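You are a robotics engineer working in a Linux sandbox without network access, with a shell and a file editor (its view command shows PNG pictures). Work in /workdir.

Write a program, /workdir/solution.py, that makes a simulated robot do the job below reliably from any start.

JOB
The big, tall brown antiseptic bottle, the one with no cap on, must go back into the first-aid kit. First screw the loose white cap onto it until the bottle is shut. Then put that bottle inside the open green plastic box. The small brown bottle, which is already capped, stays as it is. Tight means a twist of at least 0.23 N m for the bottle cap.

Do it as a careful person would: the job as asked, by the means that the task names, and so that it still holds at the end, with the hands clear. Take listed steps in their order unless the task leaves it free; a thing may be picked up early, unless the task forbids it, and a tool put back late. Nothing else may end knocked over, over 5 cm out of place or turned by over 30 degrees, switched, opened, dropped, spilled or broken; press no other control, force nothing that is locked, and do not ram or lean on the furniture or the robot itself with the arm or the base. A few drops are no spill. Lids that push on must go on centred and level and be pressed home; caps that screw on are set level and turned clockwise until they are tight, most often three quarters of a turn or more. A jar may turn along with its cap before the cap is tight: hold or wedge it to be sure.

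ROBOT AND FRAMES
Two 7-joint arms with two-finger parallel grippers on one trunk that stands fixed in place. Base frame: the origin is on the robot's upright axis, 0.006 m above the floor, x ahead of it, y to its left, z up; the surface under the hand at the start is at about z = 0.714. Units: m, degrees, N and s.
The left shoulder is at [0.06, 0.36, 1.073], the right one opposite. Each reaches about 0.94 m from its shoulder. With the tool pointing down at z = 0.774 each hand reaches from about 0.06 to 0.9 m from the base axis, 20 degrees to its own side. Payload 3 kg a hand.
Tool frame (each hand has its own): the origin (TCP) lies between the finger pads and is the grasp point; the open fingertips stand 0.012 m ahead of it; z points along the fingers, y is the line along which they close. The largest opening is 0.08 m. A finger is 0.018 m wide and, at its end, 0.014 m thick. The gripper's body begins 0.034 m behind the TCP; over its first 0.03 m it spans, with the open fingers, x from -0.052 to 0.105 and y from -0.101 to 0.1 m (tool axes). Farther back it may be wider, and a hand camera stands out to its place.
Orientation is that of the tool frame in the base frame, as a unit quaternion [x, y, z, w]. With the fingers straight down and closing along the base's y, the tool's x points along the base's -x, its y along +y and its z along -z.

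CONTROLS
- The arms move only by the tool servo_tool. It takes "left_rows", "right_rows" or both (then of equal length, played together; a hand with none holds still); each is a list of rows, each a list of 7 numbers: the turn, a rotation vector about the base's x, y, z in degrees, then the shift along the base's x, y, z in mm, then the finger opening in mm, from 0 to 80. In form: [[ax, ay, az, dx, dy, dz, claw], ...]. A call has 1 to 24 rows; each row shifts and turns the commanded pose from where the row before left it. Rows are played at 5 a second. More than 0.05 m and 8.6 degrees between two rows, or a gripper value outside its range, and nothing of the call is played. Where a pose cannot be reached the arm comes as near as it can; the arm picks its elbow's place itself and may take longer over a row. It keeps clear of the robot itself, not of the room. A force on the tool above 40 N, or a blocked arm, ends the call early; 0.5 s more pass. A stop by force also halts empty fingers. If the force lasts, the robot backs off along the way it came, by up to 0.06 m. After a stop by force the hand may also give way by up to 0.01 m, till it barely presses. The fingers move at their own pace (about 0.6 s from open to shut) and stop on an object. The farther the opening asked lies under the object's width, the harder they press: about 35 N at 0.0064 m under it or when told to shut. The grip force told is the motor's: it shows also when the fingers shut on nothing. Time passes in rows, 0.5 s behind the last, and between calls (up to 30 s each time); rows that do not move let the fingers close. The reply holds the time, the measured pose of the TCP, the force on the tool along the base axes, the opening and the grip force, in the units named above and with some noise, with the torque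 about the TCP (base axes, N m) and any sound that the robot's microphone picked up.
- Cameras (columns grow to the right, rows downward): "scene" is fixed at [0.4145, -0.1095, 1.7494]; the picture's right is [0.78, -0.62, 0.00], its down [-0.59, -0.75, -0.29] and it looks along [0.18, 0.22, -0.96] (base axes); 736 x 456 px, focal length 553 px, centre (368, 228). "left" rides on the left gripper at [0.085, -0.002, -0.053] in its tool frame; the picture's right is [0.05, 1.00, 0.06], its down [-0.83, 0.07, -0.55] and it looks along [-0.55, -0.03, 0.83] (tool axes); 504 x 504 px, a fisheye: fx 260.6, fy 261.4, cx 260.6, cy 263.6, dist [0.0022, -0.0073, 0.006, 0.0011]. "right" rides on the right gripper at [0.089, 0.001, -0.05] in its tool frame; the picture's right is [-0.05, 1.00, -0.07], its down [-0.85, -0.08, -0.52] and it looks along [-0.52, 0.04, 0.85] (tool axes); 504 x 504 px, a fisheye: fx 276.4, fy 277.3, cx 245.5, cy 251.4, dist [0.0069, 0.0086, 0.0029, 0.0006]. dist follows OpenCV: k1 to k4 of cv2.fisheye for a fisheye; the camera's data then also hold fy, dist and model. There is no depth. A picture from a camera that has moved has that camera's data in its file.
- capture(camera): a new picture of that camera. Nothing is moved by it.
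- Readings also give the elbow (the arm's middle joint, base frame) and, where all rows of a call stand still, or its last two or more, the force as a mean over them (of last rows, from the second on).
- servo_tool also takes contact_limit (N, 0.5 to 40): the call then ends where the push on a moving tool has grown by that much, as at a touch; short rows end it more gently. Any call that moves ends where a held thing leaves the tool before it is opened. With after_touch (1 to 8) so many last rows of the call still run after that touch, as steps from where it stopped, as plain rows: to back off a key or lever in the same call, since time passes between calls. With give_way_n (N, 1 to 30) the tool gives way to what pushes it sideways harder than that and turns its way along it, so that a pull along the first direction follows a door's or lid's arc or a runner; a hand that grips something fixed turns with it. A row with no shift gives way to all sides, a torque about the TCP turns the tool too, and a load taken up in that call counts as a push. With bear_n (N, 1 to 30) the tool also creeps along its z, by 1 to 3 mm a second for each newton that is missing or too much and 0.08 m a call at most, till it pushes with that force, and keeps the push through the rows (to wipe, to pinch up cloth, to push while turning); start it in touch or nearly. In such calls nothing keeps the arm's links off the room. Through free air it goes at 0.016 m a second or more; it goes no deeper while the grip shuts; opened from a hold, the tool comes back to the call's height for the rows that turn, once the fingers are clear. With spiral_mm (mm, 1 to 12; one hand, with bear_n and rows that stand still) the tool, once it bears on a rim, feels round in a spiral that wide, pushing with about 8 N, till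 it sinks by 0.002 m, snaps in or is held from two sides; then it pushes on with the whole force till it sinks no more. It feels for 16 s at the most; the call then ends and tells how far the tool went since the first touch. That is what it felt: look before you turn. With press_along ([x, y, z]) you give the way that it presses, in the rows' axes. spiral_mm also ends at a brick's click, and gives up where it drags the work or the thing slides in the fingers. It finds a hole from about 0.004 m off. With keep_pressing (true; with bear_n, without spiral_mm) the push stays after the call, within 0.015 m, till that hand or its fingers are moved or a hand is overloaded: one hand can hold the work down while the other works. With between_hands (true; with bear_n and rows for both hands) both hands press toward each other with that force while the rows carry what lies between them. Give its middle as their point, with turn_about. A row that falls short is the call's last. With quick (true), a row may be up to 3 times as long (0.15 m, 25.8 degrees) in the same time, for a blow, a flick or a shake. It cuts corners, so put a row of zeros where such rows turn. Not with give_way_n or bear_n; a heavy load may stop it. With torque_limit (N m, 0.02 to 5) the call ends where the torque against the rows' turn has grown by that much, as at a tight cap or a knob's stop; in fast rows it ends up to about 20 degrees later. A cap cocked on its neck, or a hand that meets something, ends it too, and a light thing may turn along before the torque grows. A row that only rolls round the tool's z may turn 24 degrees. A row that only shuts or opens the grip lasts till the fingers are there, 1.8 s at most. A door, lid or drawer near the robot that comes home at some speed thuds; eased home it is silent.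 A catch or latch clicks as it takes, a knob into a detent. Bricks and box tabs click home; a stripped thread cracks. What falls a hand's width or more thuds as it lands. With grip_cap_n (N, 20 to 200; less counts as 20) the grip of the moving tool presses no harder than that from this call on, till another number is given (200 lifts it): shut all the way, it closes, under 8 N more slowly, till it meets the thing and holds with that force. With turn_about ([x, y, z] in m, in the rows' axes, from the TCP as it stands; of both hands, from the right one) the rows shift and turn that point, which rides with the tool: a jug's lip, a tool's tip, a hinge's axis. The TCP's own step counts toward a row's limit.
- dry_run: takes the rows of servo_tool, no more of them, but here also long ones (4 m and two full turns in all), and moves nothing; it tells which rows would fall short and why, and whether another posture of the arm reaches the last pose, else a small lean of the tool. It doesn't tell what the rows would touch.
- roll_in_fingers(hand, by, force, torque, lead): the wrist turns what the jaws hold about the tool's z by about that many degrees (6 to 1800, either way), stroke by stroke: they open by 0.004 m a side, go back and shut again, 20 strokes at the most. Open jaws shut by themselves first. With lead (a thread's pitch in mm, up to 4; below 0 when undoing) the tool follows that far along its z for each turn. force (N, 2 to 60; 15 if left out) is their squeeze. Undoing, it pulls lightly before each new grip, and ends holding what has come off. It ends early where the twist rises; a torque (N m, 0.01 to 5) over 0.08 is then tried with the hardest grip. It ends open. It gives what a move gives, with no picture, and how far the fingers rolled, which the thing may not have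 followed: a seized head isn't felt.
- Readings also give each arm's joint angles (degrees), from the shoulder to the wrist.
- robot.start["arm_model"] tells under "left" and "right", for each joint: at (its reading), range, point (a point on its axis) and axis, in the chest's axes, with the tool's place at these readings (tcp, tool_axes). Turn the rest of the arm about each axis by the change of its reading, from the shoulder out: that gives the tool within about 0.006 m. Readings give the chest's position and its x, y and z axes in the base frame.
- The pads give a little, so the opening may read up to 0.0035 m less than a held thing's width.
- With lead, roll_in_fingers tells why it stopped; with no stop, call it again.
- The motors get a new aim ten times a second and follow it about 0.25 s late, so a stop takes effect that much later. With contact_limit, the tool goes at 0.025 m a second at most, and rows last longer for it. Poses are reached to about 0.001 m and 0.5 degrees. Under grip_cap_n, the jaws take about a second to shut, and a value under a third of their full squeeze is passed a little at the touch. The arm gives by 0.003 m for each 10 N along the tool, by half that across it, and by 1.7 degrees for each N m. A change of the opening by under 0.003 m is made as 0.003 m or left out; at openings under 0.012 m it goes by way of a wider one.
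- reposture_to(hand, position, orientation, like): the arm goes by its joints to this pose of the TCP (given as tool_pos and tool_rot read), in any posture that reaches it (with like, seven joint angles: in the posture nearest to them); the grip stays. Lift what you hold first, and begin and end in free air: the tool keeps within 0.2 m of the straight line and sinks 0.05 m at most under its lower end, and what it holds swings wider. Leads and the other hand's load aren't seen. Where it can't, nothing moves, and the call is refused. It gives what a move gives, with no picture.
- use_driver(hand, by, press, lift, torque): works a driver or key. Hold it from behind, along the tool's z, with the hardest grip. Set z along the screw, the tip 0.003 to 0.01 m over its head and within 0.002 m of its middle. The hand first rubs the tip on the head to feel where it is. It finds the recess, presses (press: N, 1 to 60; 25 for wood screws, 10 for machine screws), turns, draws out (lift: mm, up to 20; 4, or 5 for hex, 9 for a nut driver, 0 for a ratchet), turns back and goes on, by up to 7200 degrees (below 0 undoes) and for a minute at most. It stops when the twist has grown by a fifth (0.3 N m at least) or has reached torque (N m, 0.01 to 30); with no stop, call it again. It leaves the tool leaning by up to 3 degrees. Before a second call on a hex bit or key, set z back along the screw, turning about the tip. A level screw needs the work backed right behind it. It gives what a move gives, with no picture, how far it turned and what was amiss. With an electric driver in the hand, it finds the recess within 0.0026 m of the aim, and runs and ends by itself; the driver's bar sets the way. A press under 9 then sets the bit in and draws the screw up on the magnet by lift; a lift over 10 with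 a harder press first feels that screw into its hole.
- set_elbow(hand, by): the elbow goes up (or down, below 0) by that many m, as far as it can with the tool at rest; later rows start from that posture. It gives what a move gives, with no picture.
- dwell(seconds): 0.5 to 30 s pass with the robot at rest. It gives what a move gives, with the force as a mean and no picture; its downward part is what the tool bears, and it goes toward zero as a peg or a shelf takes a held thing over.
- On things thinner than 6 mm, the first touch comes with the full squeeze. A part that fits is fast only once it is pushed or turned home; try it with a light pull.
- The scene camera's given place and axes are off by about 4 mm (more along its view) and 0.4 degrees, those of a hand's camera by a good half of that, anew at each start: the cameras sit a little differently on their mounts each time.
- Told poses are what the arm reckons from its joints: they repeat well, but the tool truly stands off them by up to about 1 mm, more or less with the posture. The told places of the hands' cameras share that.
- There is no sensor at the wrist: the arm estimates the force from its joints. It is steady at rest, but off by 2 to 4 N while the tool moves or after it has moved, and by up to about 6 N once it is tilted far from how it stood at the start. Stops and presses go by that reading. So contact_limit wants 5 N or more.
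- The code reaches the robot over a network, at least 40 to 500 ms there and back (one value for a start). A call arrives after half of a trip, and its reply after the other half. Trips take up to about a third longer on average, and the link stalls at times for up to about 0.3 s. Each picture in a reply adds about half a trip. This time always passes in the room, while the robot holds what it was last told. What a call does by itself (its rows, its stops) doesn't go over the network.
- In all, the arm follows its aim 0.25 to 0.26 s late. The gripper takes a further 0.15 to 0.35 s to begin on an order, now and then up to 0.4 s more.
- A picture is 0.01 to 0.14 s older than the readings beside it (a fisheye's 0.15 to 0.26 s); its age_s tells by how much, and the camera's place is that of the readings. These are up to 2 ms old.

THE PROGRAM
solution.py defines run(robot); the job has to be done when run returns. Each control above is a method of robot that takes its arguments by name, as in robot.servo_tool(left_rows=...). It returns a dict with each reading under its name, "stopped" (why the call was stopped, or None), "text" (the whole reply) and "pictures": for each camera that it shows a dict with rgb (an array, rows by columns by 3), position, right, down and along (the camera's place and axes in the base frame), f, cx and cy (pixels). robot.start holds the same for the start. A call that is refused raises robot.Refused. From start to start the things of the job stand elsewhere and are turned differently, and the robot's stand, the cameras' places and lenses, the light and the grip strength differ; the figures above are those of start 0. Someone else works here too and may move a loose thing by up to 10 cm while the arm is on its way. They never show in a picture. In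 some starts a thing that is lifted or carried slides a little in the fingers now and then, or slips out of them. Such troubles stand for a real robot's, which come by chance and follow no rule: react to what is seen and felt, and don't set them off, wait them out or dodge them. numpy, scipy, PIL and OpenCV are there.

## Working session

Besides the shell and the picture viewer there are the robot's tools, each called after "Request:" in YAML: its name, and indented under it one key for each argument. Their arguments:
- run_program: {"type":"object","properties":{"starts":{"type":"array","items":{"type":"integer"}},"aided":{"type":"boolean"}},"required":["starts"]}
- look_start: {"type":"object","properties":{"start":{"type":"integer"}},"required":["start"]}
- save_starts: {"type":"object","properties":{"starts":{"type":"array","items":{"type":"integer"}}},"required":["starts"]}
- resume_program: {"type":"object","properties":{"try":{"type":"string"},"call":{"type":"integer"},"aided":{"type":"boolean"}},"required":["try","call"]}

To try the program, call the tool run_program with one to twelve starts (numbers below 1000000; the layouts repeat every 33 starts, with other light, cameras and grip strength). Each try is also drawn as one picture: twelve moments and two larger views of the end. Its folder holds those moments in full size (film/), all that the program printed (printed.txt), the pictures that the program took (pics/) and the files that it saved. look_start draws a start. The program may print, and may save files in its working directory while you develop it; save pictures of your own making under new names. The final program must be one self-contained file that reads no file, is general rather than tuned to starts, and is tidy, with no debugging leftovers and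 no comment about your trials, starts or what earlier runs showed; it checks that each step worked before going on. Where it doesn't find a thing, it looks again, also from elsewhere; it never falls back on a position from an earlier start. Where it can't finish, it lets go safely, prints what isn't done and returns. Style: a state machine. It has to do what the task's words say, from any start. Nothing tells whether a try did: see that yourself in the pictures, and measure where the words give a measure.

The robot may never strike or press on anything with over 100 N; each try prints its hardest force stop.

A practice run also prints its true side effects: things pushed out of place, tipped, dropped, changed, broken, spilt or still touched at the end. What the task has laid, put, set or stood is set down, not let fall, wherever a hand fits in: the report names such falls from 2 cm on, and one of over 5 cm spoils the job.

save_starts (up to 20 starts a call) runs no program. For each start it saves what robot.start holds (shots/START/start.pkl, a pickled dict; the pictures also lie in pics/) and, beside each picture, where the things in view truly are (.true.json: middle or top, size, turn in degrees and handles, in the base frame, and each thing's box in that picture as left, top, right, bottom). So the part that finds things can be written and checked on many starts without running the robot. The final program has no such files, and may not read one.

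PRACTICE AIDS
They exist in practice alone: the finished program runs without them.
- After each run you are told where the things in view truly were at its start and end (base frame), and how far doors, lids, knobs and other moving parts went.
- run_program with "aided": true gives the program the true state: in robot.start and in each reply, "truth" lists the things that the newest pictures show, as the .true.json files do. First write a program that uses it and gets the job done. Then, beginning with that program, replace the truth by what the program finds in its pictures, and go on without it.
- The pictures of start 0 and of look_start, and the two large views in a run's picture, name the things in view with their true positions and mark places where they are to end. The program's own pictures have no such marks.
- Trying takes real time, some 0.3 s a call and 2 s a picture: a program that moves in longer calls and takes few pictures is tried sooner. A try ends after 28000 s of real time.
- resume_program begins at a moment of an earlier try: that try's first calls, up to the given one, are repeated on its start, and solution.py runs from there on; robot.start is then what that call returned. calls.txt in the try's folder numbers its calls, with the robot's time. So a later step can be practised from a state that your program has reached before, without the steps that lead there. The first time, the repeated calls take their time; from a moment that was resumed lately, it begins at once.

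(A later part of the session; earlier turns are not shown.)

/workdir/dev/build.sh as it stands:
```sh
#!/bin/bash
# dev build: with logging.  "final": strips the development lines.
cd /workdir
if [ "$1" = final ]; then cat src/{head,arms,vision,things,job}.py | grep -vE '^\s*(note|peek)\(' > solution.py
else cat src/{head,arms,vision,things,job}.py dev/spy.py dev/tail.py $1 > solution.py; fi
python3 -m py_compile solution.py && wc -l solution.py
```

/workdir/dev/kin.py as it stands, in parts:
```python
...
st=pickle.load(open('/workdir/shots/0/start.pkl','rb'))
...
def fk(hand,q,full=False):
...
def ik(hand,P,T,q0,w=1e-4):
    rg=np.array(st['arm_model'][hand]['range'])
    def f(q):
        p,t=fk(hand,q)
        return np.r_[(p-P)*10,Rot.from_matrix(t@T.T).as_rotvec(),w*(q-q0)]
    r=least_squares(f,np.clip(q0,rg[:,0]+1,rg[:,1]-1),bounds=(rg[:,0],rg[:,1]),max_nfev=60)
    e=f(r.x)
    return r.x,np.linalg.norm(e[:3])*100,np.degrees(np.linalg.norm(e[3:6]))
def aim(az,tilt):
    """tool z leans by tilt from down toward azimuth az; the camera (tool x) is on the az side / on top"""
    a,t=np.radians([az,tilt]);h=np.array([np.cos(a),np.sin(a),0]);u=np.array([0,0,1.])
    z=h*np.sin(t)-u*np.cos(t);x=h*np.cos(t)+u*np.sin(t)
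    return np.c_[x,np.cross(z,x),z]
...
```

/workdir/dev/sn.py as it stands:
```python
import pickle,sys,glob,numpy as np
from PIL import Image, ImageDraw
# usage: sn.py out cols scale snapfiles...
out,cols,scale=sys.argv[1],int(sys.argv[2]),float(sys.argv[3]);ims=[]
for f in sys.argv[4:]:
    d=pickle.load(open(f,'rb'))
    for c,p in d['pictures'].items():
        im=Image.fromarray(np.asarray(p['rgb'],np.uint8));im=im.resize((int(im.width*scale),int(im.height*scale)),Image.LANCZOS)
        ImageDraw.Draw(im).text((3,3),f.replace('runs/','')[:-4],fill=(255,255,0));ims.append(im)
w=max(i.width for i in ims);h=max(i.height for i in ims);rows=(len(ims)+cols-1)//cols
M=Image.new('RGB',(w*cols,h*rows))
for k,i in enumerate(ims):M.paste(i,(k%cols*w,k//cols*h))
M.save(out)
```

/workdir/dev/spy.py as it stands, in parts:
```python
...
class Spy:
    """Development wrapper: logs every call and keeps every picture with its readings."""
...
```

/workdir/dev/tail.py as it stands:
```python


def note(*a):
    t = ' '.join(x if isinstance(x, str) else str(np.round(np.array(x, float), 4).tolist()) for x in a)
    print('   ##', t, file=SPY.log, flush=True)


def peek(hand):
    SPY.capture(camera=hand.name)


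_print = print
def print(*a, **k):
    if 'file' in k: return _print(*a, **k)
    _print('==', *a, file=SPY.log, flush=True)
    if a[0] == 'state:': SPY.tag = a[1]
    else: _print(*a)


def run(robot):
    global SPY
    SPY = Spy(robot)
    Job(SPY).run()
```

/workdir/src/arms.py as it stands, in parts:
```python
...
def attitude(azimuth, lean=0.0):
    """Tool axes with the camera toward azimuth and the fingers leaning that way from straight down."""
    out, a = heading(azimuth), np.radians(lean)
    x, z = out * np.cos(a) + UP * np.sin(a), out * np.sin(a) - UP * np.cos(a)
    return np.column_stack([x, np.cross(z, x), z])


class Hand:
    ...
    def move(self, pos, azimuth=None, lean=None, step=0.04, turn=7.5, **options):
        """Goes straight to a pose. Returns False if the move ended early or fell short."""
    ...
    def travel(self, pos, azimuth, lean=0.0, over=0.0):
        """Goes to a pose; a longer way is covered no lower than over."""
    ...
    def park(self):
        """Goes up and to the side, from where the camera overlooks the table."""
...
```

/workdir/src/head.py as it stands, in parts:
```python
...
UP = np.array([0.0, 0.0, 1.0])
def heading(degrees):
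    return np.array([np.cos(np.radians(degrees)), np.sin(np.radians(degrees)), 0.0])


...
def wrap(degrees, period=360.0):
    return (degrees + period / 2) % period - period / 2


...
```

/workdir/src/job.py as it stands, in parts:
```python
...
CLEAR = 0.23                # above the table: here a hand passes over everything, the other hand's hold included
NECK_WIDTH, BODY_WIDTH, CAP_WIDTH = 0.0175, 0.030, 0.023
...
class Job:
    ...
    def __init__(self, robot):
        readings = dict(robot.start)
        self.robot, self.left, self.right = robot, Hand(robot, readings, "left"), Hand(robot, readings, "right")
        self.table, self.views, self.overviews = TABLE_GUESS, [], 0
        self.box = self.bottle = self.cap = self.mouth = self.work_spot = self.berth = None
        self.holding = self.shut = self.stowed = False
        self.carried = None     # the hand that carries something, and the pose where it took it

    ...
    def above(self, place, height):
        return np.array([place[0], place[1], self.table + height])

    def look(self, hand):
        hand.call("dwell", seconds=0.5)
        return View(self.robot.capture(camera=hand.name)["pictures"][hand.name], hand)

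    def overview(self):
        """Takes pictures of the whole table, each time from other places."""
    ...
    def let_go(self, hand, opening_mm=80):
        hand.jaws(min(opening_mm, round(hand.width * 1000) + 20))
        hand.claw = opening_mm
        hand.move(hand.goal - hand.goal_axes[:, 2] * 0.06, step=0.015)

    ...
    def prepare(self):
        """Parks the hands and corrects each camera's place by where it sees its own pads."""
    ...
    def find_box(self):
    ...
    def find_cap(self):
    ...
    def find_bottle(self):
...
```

View /tmp/a.png

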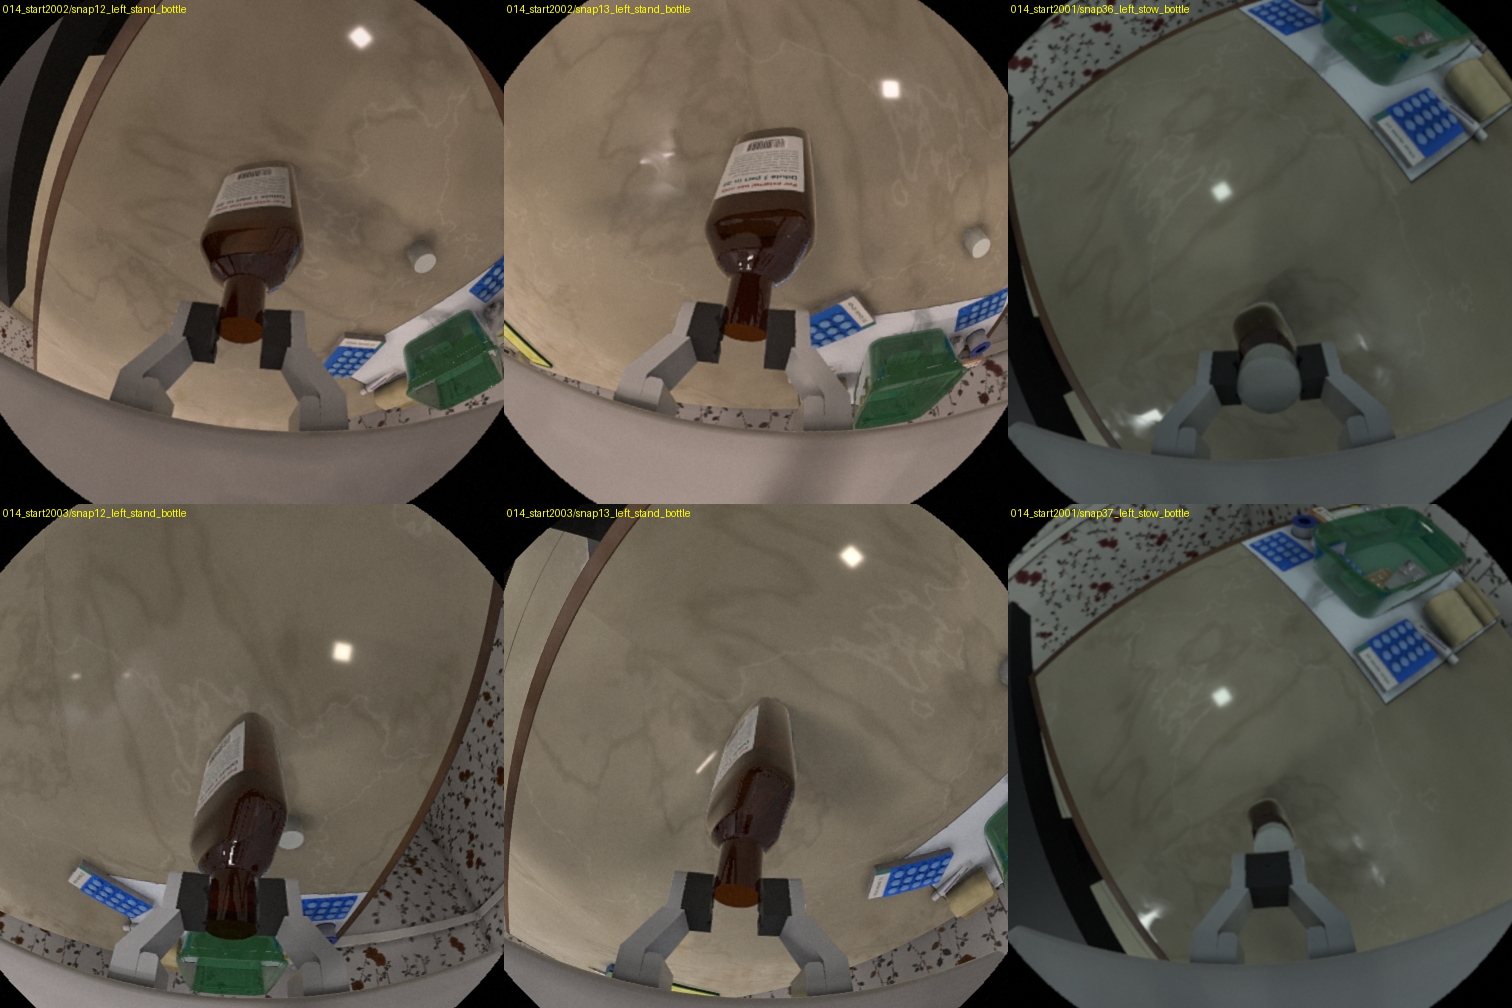

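```bash
cd /workdir && cat > /tmp/k.py <<'E'
import sys;sys.path.insert(0,'/workdir/dev')
from kin import *
print(np.array(st['arm_model']['left']['range']).tolist())
def path(hand,q,poses):
    for (p0,a0,l0),(p1,a1,l1) in zip(poses,poses[1:]):
        for s in np.linspace(0,1,6)[1:]:
            q,e,a=ik(hand,np.array(p0)+s*(np.array(p1)-p0),aim(a0+s*(a1-a0),l0+s*(l1-l0)),q)
    return q,e,a
for y in(-.05,.12):
  for az in(0,45,90,135,180):
    out=[]
    for lean,z in((-50,.85),(-25,.74),(0,.74),(45,.74),(65,.85)):
        q,e,a=path('left',np.array([4,-8,2,120,0,68,-83.]),[((.56,.3,1.12),90,0),((.45,y,.95),az,0),((.45,y,z),az,lean)])
        P=fk('left',q,True)[2]
        out.append(f"{lean}:{'ok' if e<1 and a<1 else 'NO'} {q.round().astype(int).tolist()} wz{P[5][2]-.72:.2f}")
    print(y,az,*out,sep=' | ')
E
python3 /tmp/k.py; python3 dev/sn.py /tmp/a.png 3 1 runs/012_start116/snap3[456]*
```

```text
[[-164.0, 164.0], [-99.0, 99.0], [-164.0, 164.0], [6.0, 174.0], [-164.0, 164.0], [-33.0, 179.0], [-209.0, 119.0]]
-0.05 | 0 | -50:ok [18, 47, 24, 88, 13, 87, -144] wz0.32 | -25:ok [22, 46, 21, 105, 1, 50, -141] wz0.24 | 0:ok [33, 39, 11, 120, -18, 23, -121] wz0.23 | 45:ok [57, 38, -6, 121, -105, 32, -28] wz0.22 | 65:ok [52, 25, 6, 131, -110, 56, -26] wz0.29
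-0.05 | 45 | -50:ok [1, 36, 35, 116, 38, 52, -131] wz0.31 | -25:ok [11, 45, 30, 119, 9, 26, -109] wz0.22 | 0:ok [33, 39, 11, 120, -18, 23, -76] wz0.23 | 45:ok [57, 44, 0, 108, -57, 56, -33] wz0.22 | 65:ok [58, 38, 5, 107, -64, 82, -32] wz0.28
-0.05 | 90 | -50:ok [-27, 57, 68, 139, 25, -9, -99] wz0.27 | -25:ok [10, 45, 31, 129, -2, -3, -57] wz0.19 | 0:ok [33, 39, 11, 120, -18, 23, -31] wz0.23 | 45:ok [49, 55, 7, 85, -30, 82, -19] wz0.23 | 65:ok [54, 57, 7, 70, -35, 112, -24] wz0.29
-0.05 | 135 | -50:NO [54, 28, -7, 143, 0, -33, 4] wz0.23 | -25:ok [52, 41, -8, 132, -16, -18, 18] wz0.17 | 0:ok [33, 39, 11, 120, -18, 23, 14] wz0.23 | 45:ok [36, 62, 14, 73, -10, 92, 7] wz0.23 | 65:ok [41, 77, 13, 33, -8, 136, 5] wz0.30
-0.05 | 180 | -50:ok [118, 54, -69, 135, -47, -4, 119] wz0.30 | -25:ok [64, 40, -20, 122, -63, 7, 112] wz0.22 | 0:ok [33, 39, 11, 120, -18, 23, 59] wz0.23 | 45:ok [19, 57, 23, 88, 8, 74, 34] wz0.22 | 65:ok [17, 58, 25, 75, 16, 103, 37] wz0.28
0.12 | 0 | -50:ok [15, 32, 9, 110, 14, 85, -162] wz0.33 | -25:ok [18, 34, 10, 126, 8, 43, -160] wz0.24 | 0:ok [27, 29, 3, 142, -8, 10, -142] wz0.23 | 45:ok [25, 29, 10, 141, -135, 40, -15] wz0.23 | 65:ok [24, 12, 18, 153, -132, 57, -15] wz0.29
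0.12 | 45 | -50:ok [6, 22, 12, 129, 43, 65, -149] wz0.32 | -25:ok [5, 32, 21, 135, 28, 27, -138] wz0.24 | 0:ok [25, 29, 4, 141, -11, 10, -95] wz0.23 | 45:ok [41, 32, 2, 133, -79, 47, -20] wz0.22 | 65:ok [36, 23, 15, 136, -78, 74, -22] wz0.29
0.12 | 90 | -50:ok [8, 12, 13, 145, 89, 43, -150] wz0.32 | -25:ok [-17, 40, 43, 145, 30, -5, -104] wz0.22 | 0:ok [24, 29, 5, 141, -14, 10, -48] wz0.23 | 45:ok [36, 39, 7, 118, -41, 64, -16] wz0.23 | 65:ok [37, 36, 12, 111, -42, 95, -18] wz0.29
0.12 | 135 | -50:ok [33, 9, -2, 149, 156, 29, -168] wz0.33 | -25:ok [14, 36, 14, 150, -2, -30, -20] wz0.17 | 0:ok [22, 29, 6, 141, -17, 11, -1] wz0.23 | 45:ok [23, 45, 12, 106, -16, 75, 1] wz0.23 | 65:ok [24, 46, 14, 92, -15, 109, -1] wz0.30
0.12 | 180 | -50:ok [-53, 63, 78, 156, -139, 79, 119] wz0.30 | -25:ok [81, 46, -47, 147, -33, -24, 82] wz0.20 | 0:ok [20, 29, 8, 141, -20, 11, 47] wz0.23 | 45:ok [6, 45, 19, 111, 5, 68, 22] wz0.22 | 65:ok [4, 44, 20, 98, 11, 100, 23] wz0.29
```

View /tmp/a.png

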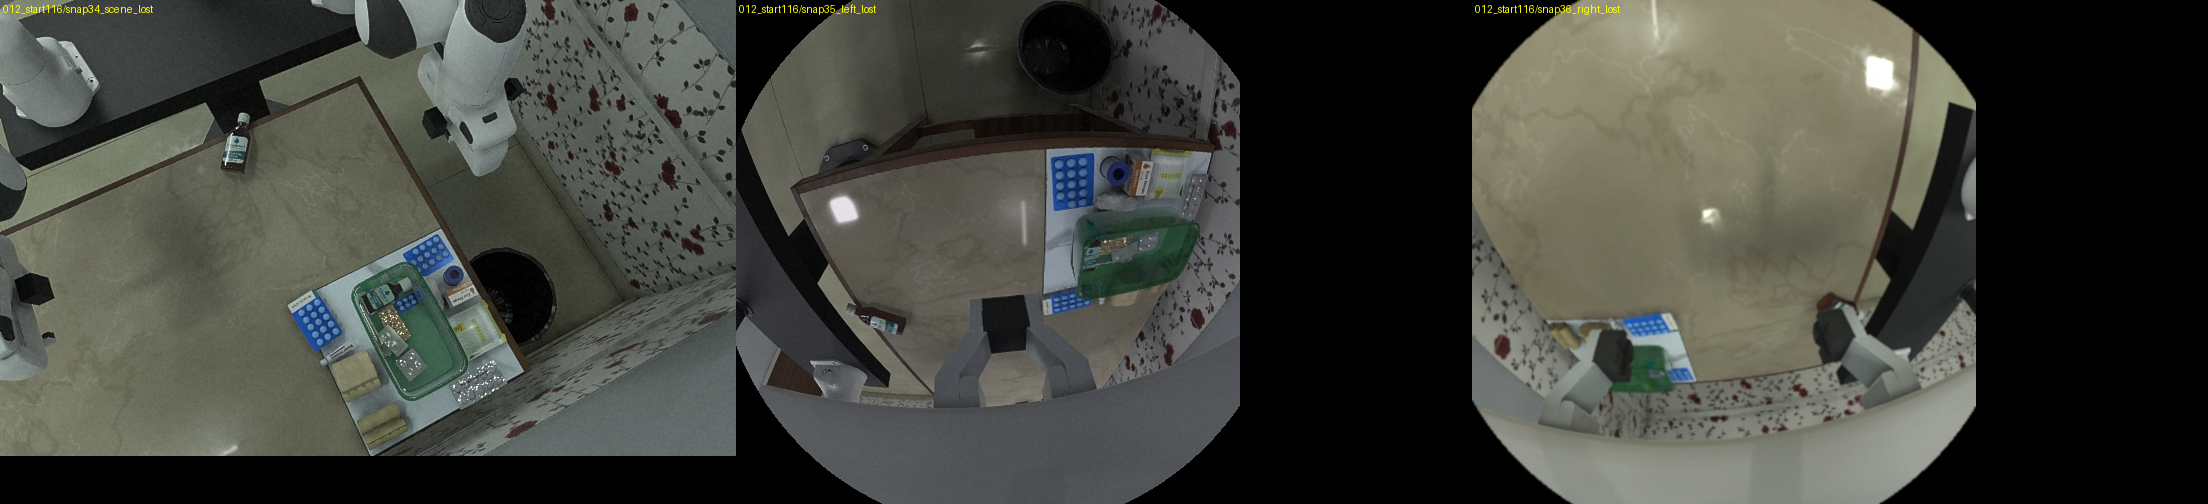

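```bash
cd /workdir && cp -r src dev/src_v1 && cat > dev/collect.py <<'E'


class Collector(Job):
    def truth(self):
        T = {}
        for t in self.robot.capture(camera='left')['truth'] + self.robot.capture(camera='scene')['truth']:
            if t['name'] == 'antiseptic bottle' and t['size'][2] > .12: T['b'] = t
            elif t['name'] == 'bottle cap' and t['centre'][0] < self.box.origin[0] - .12: T['c'] = t
        print('truth', T, file=SPY.log)
        return T

    def station(self, tag, place, yaw, high=0.0):
        h = self.left
        h.park(); self.right.park(); self.overviews = 0
        SPY.tag = f'{tag}_{int(yaw % 360)}_over'; self.overview()
        SPY.tag = f'{tag}_{int(yaw % 360)}_spot'
        h.travel(self.above(place, CLEAR), 90, over=self.table + CLEAR); self.look(h)
        t = [t for t in SPY.last['truth'] if (t['name'] == 'bottle cap' and t['centre'][0] < self.box.origin[0] - .12 if tag[0] == 'c' else t['name'] == 'antiseptic bottle' and t['size'][2] > .12)][0]
        print(tag, t['centre'], t['yaw'], t['tilt'], 'meant', np.round(place, 3), round(yaw))
        near = self.above(t['centre'], .02)
        SPY.tag = f'{tag}_{int(yaw % 360)}_study'
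        for swing, back, height in ((-40, 0.03, 0.10), (40, 0.03, 0.10), (0, 0.0, 0.075)):
            h.move(near + heading(90 + swing) * back + UP * (height + high), 90 + swing, 0.0); self.look(h)
        SPY.tag = 'x'
        return np.array(t['centre'])

    def shift(self, h, a, az, lean, b, az2, lean2, width, lift=0.02, force=25, opening=50):
        back = -attitude(az, lean)[:, 2]
        h.travel(a + back * .07 + UP * .01, az, lean, over=self.table + CLEAR); h.claw = opening
        h.move(a + back * .03); h.move(a, step=.005, contact_limit=12)
        note('took', h.grip(width, force))
        h.move(a + UP * lift, step=.01); h.move(b + UP * lift, az2, lean2, step=.02)
        h.move(b, step=.003, contact_limit=8); note('down', (h.pos - b) * 1000)
        peek(h)
        self.let_go(h)

    def run(self):
        rng = np.random.default_rng(int(self.left.pos[0] * 1e4))
        self.prepare(); self.find_box(); T = self.truth(); h = self.left
        self.table = T['b']['foot_top_z'][0]; bx, by = self.box.origin[:2]
        b = T['b']['centre']; turn = wrap(90 - T['b']['yaw'], 180)
        spot = self.above((.45, np.clip(T['c']['centre'][1], -.05, .12)), .017)
        self.shift(self.right, self.above(b, .123), 240 - turn / 2, 0, self.above((.47, -.4), .123), 240 + turn / 2, 0, NECK_WIDTH, force=200, opening=80)
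        self.right.park()
        G = lambda p, z=.017: self.above(p, z)
        rand = lambda: G((rng.uniform(bx - .48, bx - .25), rng.uniform(-.16, by + .12)), .015)
        self.shift(h, G(T['c']['centre']), 60, -20, spot, 60, 50, CAP_WIDTH)
        c = self.station('clying0', spot, 240); az = 60
        for k in (1, 2):
            p, az2 = rand(), rng.uniform(-30, 200)
            self.shift(h, G(c, .015), az, 0, p, az2, 0, CAP_WIDTH); az = az2
            c = self.station(f'clying{k}', p, az + 180)
        self.shift(h, G(c), az, -20, spot, 60, 50, CAP_WIDTH)
        c = self.station('cflip0', spot, 0)
        p = G(self.box.origin + self.box.axes @ [-.16, rng.uniform(-.05, .03), 0], .018)
        self.shift(h, G(c), 20, 35, p, 0, 35, CAP_WIDTH)
        c = self.station('cflip1', p, 0)
        self.shift(h, G(c, .018), 0, 35, spot, 20, 35, CAP_WIDTH)
        c = self.truth()['c']['centre']
        self.shift(h, G(c), 60, -20, spot, 60, 50, CAP_WIDTH)
        c = self.station('clying3', spot, 60)
        az2 = rng.uniform(-30, 30)
        self.shift(h, G(c), 60, 35, p, az2, 35, CAP_WIDTH)
        c = self.station('clying4', p, az2)
        self.shift(h, G(c, .018), az2, 35, spot, 60, 35, CAP_WIDTH)
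        c = self.truth()['c']['centre']
        self.shift(h, G(c), 60, -20, G(T['c']['centre']), 60, 50, CAP_WIDTH)
        self.station('cup0', T['c']['centre'], 0)
        h.park()
        foot = self.above((.41, spot[1] - .17), 0); az = 45
        self.shift(self.right, self.above((.47, -.4), .123), 220, 0, foot + UP * .123, 220 + az, 0, NECK_WIDTH, force=200, opening=80)
        self.right.park()
        foot = self.above(self.truth()['b']['centre'], 0)
        grip, pivot = foot + UP * .122, foot + heading(az) * .0155
        back = -attitude(az, 68)[:, 2]
        h.travel(grip + back * .07, az, 68, over=self.table + CLEAR); h.move(grip, step=.01); h.grip(NECK_WIDTH)
        for a in range(15, 91, 15):
            h.move(pivot + attitude(az, -a) @ attitude(az).T @ (grip - pivot) + UP * .002, az, 68 - a)
        self.let_go(h)
        c = self.station('blying0', foot + heading(az) * .08, az, .05)
        p, az2 = G((rng.uniform(bx - .45, bx - .3), rng.uniform(-.16, spot[1] - .12))), rng.uniform(-30, 200)
        self.shift(h, G(c) - heading(az) * .012, az, 0, p, az2, 0, .053, force=200, opening=80)
        self.station('blying1', p, az2, .05)
        h.park()


def run(robot):
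    global SPY
    SPY = Spy(robot)
    Collector(SPY).run()
E
dev/build.sh dev/collect.py
```

```text
967 solution.py
```

Request:
run_program:
  starts: [2002,2005,2009,2010,2001,2007]
  aided: true

```text
start 2002: the program crashed; ended at 320 s after 243 calls; force stops 0; side effects: none; picture: runs/015_start2002/film.png
truly, at the start (base frame, m): antiseptic bottle middle [0.367, 0.022, 0.794], turned 52.0 degrees; first-aid box middle [0.782, 0.054, 0.765], turned -89.0 degrees; tablet strip middle [0.635, -0.081, 0.741], turned -148.0 degrees; plaster pack middle [0.63, -0.072, 0.733], turned -148.0 degrees; tube cap middle [0.765, -0.118, 0.738], turned 7.0 degrees; ointment tube middle [0.76, -0.08, 0.733], turned 7.0 degrees; antiseptic bottle middle [0.7, 0.053, 0.743], turned 1.0 degrees; crepe bandage middle [0.812, -0.069, 0.749]; bottle cap middle [0.518, 0.084, 0.738], turned -82.0 degrees; medicine spoon middle [0.752, 0.001, 0.734], turned -87.0 degrees; tablet strip middle [0.655, 0.168, 0.73], turned 18.0 degrees; tape spool middle [0.725, 0.192, 0.741], turned -89.0 degrees; vitamin strip middle [0.759, 0.04, 0.733], turned -88.0 degrees; empty foil wrapper middle [0.785, 0.023, 0.737], its own corners [[0.753, 0.029, 0.736], [0.762, -0.001, 0.737], [0.818, 0.017, 0.736], [0.808, 0.047, 0.736]], 100% lying open; bottle cap middle [0.699, 0.096, 0.743], turned 1.0 degrees; cut tablet strip middle [0.731, 0.082, 0.733], turned -89.0 degrees
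truly, at the end (base frame, m): 
clying0 [0.46, 0.087, 0.739] -27.0 90 meant [0.45  0.084 0.745] 240
clying1 [0.41, -0.11, 0.738] -67.0 0 meant [ 0.409 -0.124  0.743] 270
clying2 [0.507, 0.08, 0.738] -104.0 0 meant [0.507 0.08  0.743] 233
cflip0 [0.458, 0.087, 0.739] 149.0 90 meant [0.45  0.084 0.745] 0
cflip1 [0.655, -0.009, 0.739] -44.0 90 meant [0.62  0.01  0.746] 0
Traceback (most recent call last):
  File "solution.py", line 967, in run
    Collector(SPY).run()
    ~~~~~~~~~~~~~~~~~~^^
  File "solution.py", line 938, in run
    c = self.station('clying3', spot, 60)
  File "solution.py", line 895, in station
    t = [t for t in SPY.last['truth'] if (t['name'] == 'bottle cap' and t['centre'][0] < self.box.origin[0] - .12 if tag[0] == 'c' else t['name'] == 'antiseptic bottle' and t['size'][2] > .12)][0]
        ~~~~~~~~~~~~~~~~~~~~~~~~~~~~~~~~~~~~~~~~~~~~~~~~~~~~~~~~~~~~~~~~~~~~~~~~~~~~~~~~~~~~~~~~~~~~~~~~~~~~~~~~~~~~~~~~~~~~~~~~~~~~~~~~~~~~~~~~~~~~~~~~~~~~~~~~~~~~~~~~~~~~~~~~~~~~~~~~~~~~~~~~~^^^
IndexError: list index out of range

start 2005: the program crashed; ended at 16 s after 15 calls; force stops 0; side effects: none; picture: runs/015_start2005/film.png
truly, at the start (base frame, m): antiseptic bottle middle [0.463, -0.05, 0.78], turned 111.0 degrees; first-aid box middle [0.838, -0.084, 0.751], turned -95.0 degrees; tablet strip middle [0.736, 0.043, 0.716], turned -2.0 degrees; tape spool middle [0.797, 0.06, 0.727], turned -96.0 degrees; bottle cap middle [0.574, -0.024, 0.724], turned -145.0 degrees; eye drop carton middle [0.836, 0.05, 0.728], turned -98.0 degrees; tablet strip middle [0.711, -0.238, 0.726], turned -80.0 degrees; plaster pack middle [0.701, -0.239, 0.719], turned -80.0 degrees; cotton wool wad middle [0.808, 0.008, 0.723]; short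 tablet strip middle [0.782, -0.021, 0.732], turned 84.0 degrees; bottle cap middle [0.76, -0.033, 0.729], turned -5.0 degrees; cut tablet strip middle [0.791, -0.05, 0.719], turned -95.0 degrees; tube cap middle [0.801, -0.251, 0.724], turned 0.0 degrees; antiseptic bottle middle [0.756, -0.076, 0.729], turned -5.0 degrees; ointment tube middle [0.801, -0.214, 0.719], turned 0.0 degrees; cotton bud pouch middle [0.911, 0.036, 0.721]
truly, at the end (base frame, m): antiseptic bottle middle [0.463, -0.05, 0.78], turned 111.0 degrees; first-aid box middle [0.838, -0.084, 0.751], turned -95.0 degrees; tablet strip middle [0.711, -0.238, 0.726], turned -80.0 degrees; plaster pack middle [0.701, -0.239, 0.719], turned -80.0 degrees
Traceback (most recent call last):
  File "solution.py", line 967, in run
    Collector(SPY).run()
    ~~~~~~~~~~~~~~~~~~^^
  File "solution.py", line 919, in run
    spot = self.above((.45, np.clip(T['c']['centre'][1], -.05, .12)), .017)
                                    ~^^^^^
KeyError: 'c'

start 2009: the program crashed; ended at 19 s after 15 calls; force stops 0; side effects: none; picture: runs/015_start2009/film.png
truly, at the start (base frame, m): antiseptic bottle middle [0.45, -0.289, 0.795], turned 113.0 degrees; first-aid box middle [0.847, -0.026, 0.766], turned -92.0 degrees; bottle cap middle [0.596, 0.026, 0.74], turned -106.0 degrees; tablet strip middle [0.738, 0.095, 0.732], turned 2.0 degrees; bottle cap middle [0.767, 0.021, 0.744], turned -2.0 degrees; antiseptic bottle middle [0.765, -0.022, 0.745], turned -2.0 degrees; plaster pack middle [0.704, -0.137, 0.734], turned -121.0 degrees; short tablet strip middle [0.788, 0.034, 0.748], turned 88.0 degrees; tablet strip middle [0.712, -0.143, 0.742], turned -121.0 degrees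; tape spool middle [0.798, 0.116, 0.741], turned 88.0 degrees; cut tablet strip middle [0.799, 0.006, 0.735], turned -92.0 degrees; cotton wool wad middle [0.814, 0.066, 0.738]
truly, at the end (base frame, m): antiseptic bottle middle [0.45, -0.289, 0.795], turned 113.0 degrees; first-aid box middle [0.847, -0.026, 0.766], turned -92.0 degrees
Traceback (most recent call last):
  File "solution.py", line 967, in run
    Collector(SPY).run()
    ~~~~~~~~~~~~~~~~~~^^
  File "solution.py", line 919, in run
    spot = self.above((.45, np.clip(T['c']['centre'][1], -.05, .12)), .017)
                                    ~^^^^^
KeyError: 'c'

start 2010: the program crashed; ended at 98 s after 62 calls; force stops 0; side effects: none; picture: runs/015_start2010/film.png
truly, at the start (base frame, m): antiseptic bottle middle [0.283, -0.009, 0.796], turned -52.0 degrees; first-aid box middle [0.77, 0.06, 0.767], turned -87.0 degrees; tablet strip middle [0.622, -0.084, 0.743], turned -135.0 degrees; tablet strip middle [0.62, 0.164, 0.732], turned 18.0 degrees; plaster pack middle [0.615, -0.076, 0.735], turned -135.0 degrees; bottle cap middle [0.51, 0.096, 0.74], turned -103.0 degrees; tape spool middle [0.709, 0.196, 0.743], turned -87.0 degrees; short tablet strip middle [0.705, 0.114, 0.748], turned 93.0 degrees; bottle cap middle [0.686, 0.099, 0.745], turned 3.0 degrees; eye drop carton middle [0.749, 0.192, 0.746], turned -89.0 degrees; cotton wool wad middle [0.729, 0.148, 0.738]; antiseptic bottle middle [0.688, 0.056, 0.745], turned 3.0 degrees; cut tablet strip middle [0.719, 0.087, 0.735], turned -87.0 degrees
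truly, at the end (base frame, m): 
Traceback (most recent call last):
  File "solution.py", line 967, in run
    Collector(SPY).run()
    ~~~~~~~~~~~~~~~~~~^^
  File "solution.py", line 925, in run
    c = self.station('clying0', spot, 240); az = 60
  File "solution.py", line 895, in station
    t = [t for t in SPY.last['truth'] if (t['name'] == 'bottle cap' and t['centre'][0] < self.box.origin[0] - .12 if tag[0] == 'c' else t['name'] == 'antiseptic bottle' and t['size'][2] > .12)][0]
        ~~~~~~~~~~~~~~~~~~~~~~~~~~~~~~~~~~~~~~~~~~~~~~~~~~~~~~~~~~~~~~~~~~~~~~~~~~~~~~~~~~~~~~~~~~~~~~~~~~~~~~~~~~~~~~~~~~~~~~~~~~~~~~~~~~~~~~~~~~~~~~~~~~~~~~~~~~~~~~~~~~~~~~~~~~~~~~~~~~~~~~~~~^^^
IndexError: list index out of range

start 2001: the program crashed; ended at 220 s after 161 calls; force stops 0; side effects: none; picture: runs/015_start2001/film.png
truly, at the start (base frame, m): antiseptic bottle middle [0.604, -0.004, 0.784], turned 77.0 degrees; first-aid box middle [0.776, 0.162, 0.755], turned -83.0 degrees; bottle cap middle [0.506, 0.179, 0.728], turned -65.0 degrees; tablet strip middle [0.704, 0.031, 0.731], turned -82.0 degrees; plaster pack middle [0.694, 0.03, 0.723], turned -83.0 degrees; tablet strip middle [0.649, 0.264, 0.721], turned 11.0 degrees; tube cap middle [0.777, -0.011, 0.729], turned 13.0 degrees; tape spool middle [0.706, 0.293, 0.731], turned -83.0 degrees; bottle cap middle [0.689, 0.195, 0.733], turned 7.0 degrees; short tablet strip middle [0.708, 0.212, 0.736], turned 97.0 degrees; ointment tube middle [0.769, 0.027, 0.724], turned 13.0 degrees; cotton wool wad middle [0.728, 0.245, 0.727]; eye drop carton middle [0.746, 0.292, 0.732], turned -85.0 degrees; antiseptic bottle middle [0.695, 0.152, 0.733], turned 7.0 degrees; cut tablet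 strip middle [0.723, 0.185, 0.723], turned -83.0 degrees; crepe bandage middle [0.819, 0.042, 0.74]
truly, at the end (base frame, m): 
clying0 [0.446, 0.127, 0.73] -30.0 90 meant [0.45  0.12  0.735] 240
clying1 [0.423, 0.156, 0.73] 59.0 90 meant [0.424 0.156 0.733] 328
clying2 [0.41, -0.059, 0.73] 21.0 90 meant [ 0.416 -0.057  0.733] 291
Traceback (most recent call last):
  File "solution.py", line 967, in run
    Collector(SPY).run()
    ~~~~~~~~~~~~~~~~~~^^
  File "solution.py", line 931, in run
    c = self.station('cflip0', spot, 0)
  File "solution.py", line 895, in station
    t = [t for t in SPY.last['truth'] if (t['name'] == 'bottle cap' and t['centre'][0] < self.box.origin[0] - .12 if tag[0] == 'c' else t['name'] == 'antiseptic bottle' and t['size'][2] > .12)][0]
        ~~~~~~~~~~~~~~~~~~~~~~~~~~~~~~~~~~~~~~~~~~~~~~~~~~~~~~~~~~~~~~~~~~~~~~~~~~~~~~~~~~~~~~~~~~~~~~~~~~~~~~~~~~~~~~~~~~~~~~~~~~~~~~~~~~~~~~~~~~~~~~~~~~~~~~~~~~~~~~~~~~~~~~~~~~~~~~~~~~~~~~~~~^^^
IndexError: list index out of range

start 2007: the program crashed; ended at 16 s after 15 calls; force stops 0; side effects: none; picture: runs/015_start2007/film.png
truly, at the start (base frame, m): antiseptic bottle middle [0.686, -0.102, 0.781], turned -82.0 degrees; first-aid box middle [0.895, -0.003, 0.752], turned -95.0 degrees; bottle cap middle [0.644, 0.075, 0.725], turned -102.0 degrees; tablet strip middle [0.793, 0.124, 0.717], turned -2.0 degrees; plaster pack middle [0.786, -0.114, 0.72], turned -95.0 degrees; tablet strip middle [0.796, -0.116, 0.728], turned -95.0 degrees
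truly, at the end (base frame, m): antiseptic bottle middle [0.686, -0.102, 0.781], turned -82.0 degrees; first-aid box middle [0.895, -0.003, 0.752], turned -95.0 degrees
Traceback (most recent call last):
  File "solution.py", line 967, in run
    Collector(SPY).run()
    ~~~~~~~~~~~~~~~~~~^^
  File "solution.py", line 919, in run
    spot = self.above((.45, np.clip(T['c']['centre'][1], -.05, .12)), .017)
                                    ~^^^^^
KeyError: 'c'
```

```bash
cd /workdir && grep -hE "##|stopped|heard|reach" runs/015_start2002/log.txt | cut -c1-150 | tail -22; python3 dev/sn.py /tmp/a.png 5 0.75 runs/015_start2002/snap*left*clying0*s[pt]* $(ls runs/015_start2002/snap*left_x.pkl | head -1) runs/015_start2002/snap*left*cflip1* runs/015_start2001/snap*left*clying1*
```

```text
   ## pads [-0.0016, 0.0016, -0.0003] 0.9565
   ## box [0.7789, 0.0512, 0.7227] 1.5258 6.7701 [0.7188, 0.5824, 0.5385]
   ## took 0.0172
   ## down [0.1, -0.1, 0.1]
   ## took 0.0227
   ## down [0.2, 0.4, -0.2]
   ## took 0.0227
75 101.6 servo l {'contact': 8} [0.4094, -0.124, 0.7581] F [0.9, 1.4, 0.3] Tz 0.09 0.02 w 0.0224 20.3 q [46, 38, 7, 114, -9, 27, -28] ["stopped in row
   ## down [0.3307, -0.3521, 15.1]
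   ## took 0.0231
   ## down [-0.1967, -0.0287, 0.1]
   ## took 0.0224
   ## down [-0.4, 1.2, 0.5]
   ## took 0.0299
178 235.1 servo l {'contact': 8} [0.6197, 0.009, 0.7531] F [-1.5, 2.3, 2.8] Tz 0.12 -0.08 w 0.0299 22.0 q [33, 45, -4, 104, -89, 14, -62] ["stopped in
   ## down [-0.2125, -0.5527, 7.1]
206 270.4 servo l {'contact': 12} [0.6545, -0.0095, 0.7535] F [-1.3, 1.5, 4.8] Tz 0.0 0.1 w 0.0497 0.1 q [44, 51, -17, 98, -70, 6, -75] ["stopped in r
   ## took 0.0297
212 280.1 servo l {'contact': 8} [0.4499, 0.0842, 0.7531] F [-1.3, 1.1, 2.1] Tz 0.02 0.08 w 0.0288 21.0 q [66, 32, -28, 134, -89, 16, -29] ["stopped i
   ## down [-0.1, 0.2, 8.1]
   ## took 0.0227
   ## down [-0.4, -0.4, -0.3]
```

View /tmp/a.png

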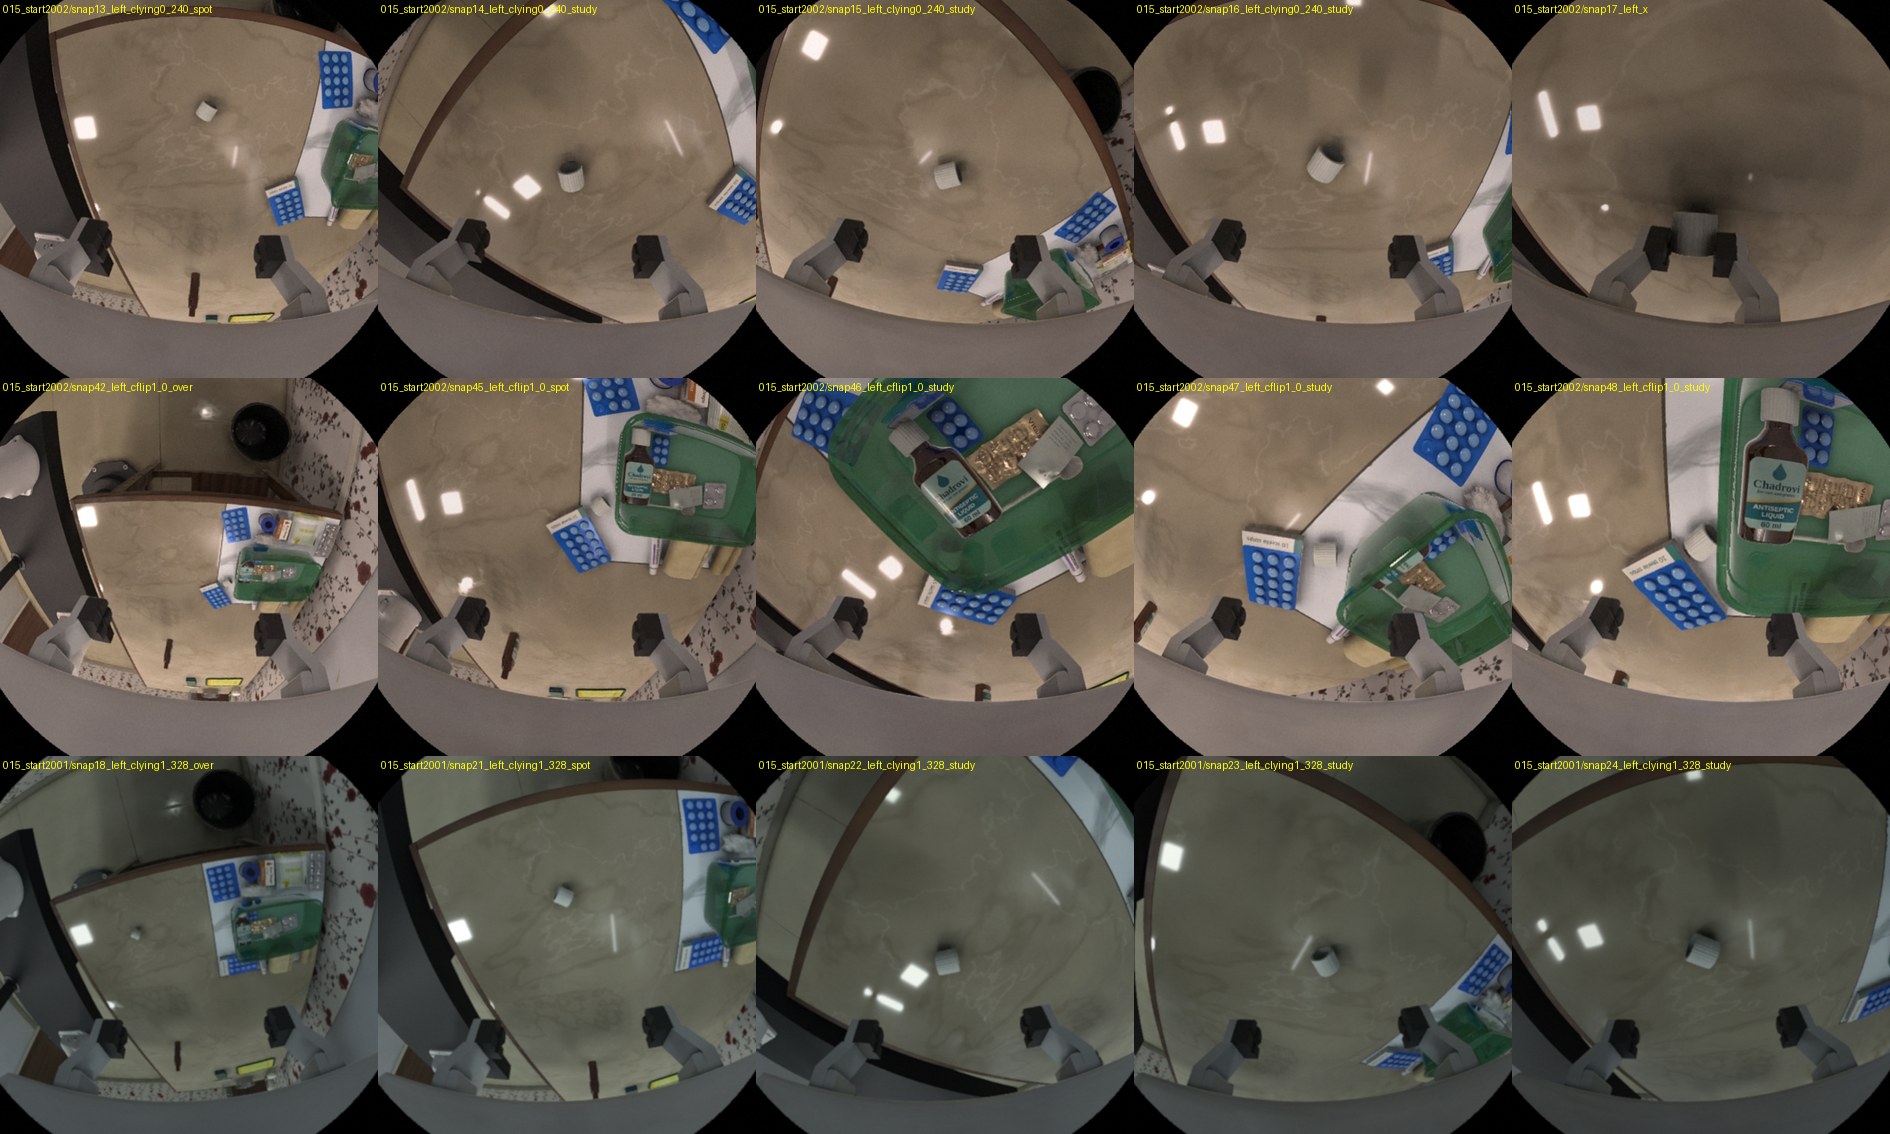

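```bash
cd /workdir && python3 - <<'E'
s=open('dev/collect.py').read()
a=s.index("    def truth(self):");b=s.index("    def shift(")
s=s[:a]+'''    def told(self, kind, place):
        T = [t for t in SPY.last['truth'] if (t['name'] == 'bottle cap' and t['centre'][0] < self.box.origin[0] - .11 if kind == 'c' else t['name'] == 'antiseptic bottle' and t['size'][2] > .12)]
        if T: self.t = T[0]
        return np.array(T[0]['centre']) if T else place

    def glance(self, kind, place, high=0.0):
        self.left.travel(self.above(place, .12 + high), 90, over=self.table + CLEAR); self.look(self.left)
        return self.told(kind, place)

    def station(self, tag, place, yaw, high=0.0):
        h = self.left; self.t = {}
        h.park(); self.right.park(); self.overviews = 0
        SPY.tag = f'{tag}_{int(yaw % 360)}_over'; self.overview()
        SPY.tag = f'{tag}_{int(yaw % 360)}_spot'
        h.travel(self.above(place, CLEAR), 90, over=self.table + CLEAR); self.look(h)
        c = self.told(tag[0], place); near = self.above(c, .02)
        SPY.tag = f'{tag}_{int(yaw % 360)}_study'
        for swing, back, height in ((-40, 0.03, 0.10), (40, 0.03, 0.10), (0, 0.0, 0.075)):
            h.move(near + heading(90 + swing) * back + UP * (height + high), 90 + swing, 0.0); self.look(h); c = self.told(tag[0], c)
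        print(tag, np.round((c - place)[:2] * 1000), self.t.get('tilt'))
        SPY.tag = 'x'
        return c

'''+s[b:]
s=s.replace("""self.prepare(); self.find_box(); T = self.truth(); h = self.left
        self.table = T['b']['foot_top_z'][0]; bx, by = self.box.origin[:2]
        b = T['b']['centre']; turn = wrap(90 - T['b']['yaw'], 180)""","""self.prepare(); self.find_box(); self.find_cap(); self.find_bottle(); h = self.left; h.park(); bx, by = self.box.origin[:2]
        b = self.bottle.origin; turn = wrap(90 - self.bottle.yaw, 180)""")
s=s.replace("T['c']['centre']","self.cap").replace("self.truth()['c']['centre']","self.glance('c', spot)").replace("self.truth()['b']['centre']","self.glance('b', foot, .12)")
s=s.replace("[-.16, rng.uniform(-.05, .03), 0]","[-.17, rng.uniform(-.02, .03), 0]")
open('dev/collect.py','w').write(s)
E
dev/build.sh dev/collect.py
```

```text
966 solution.py
```

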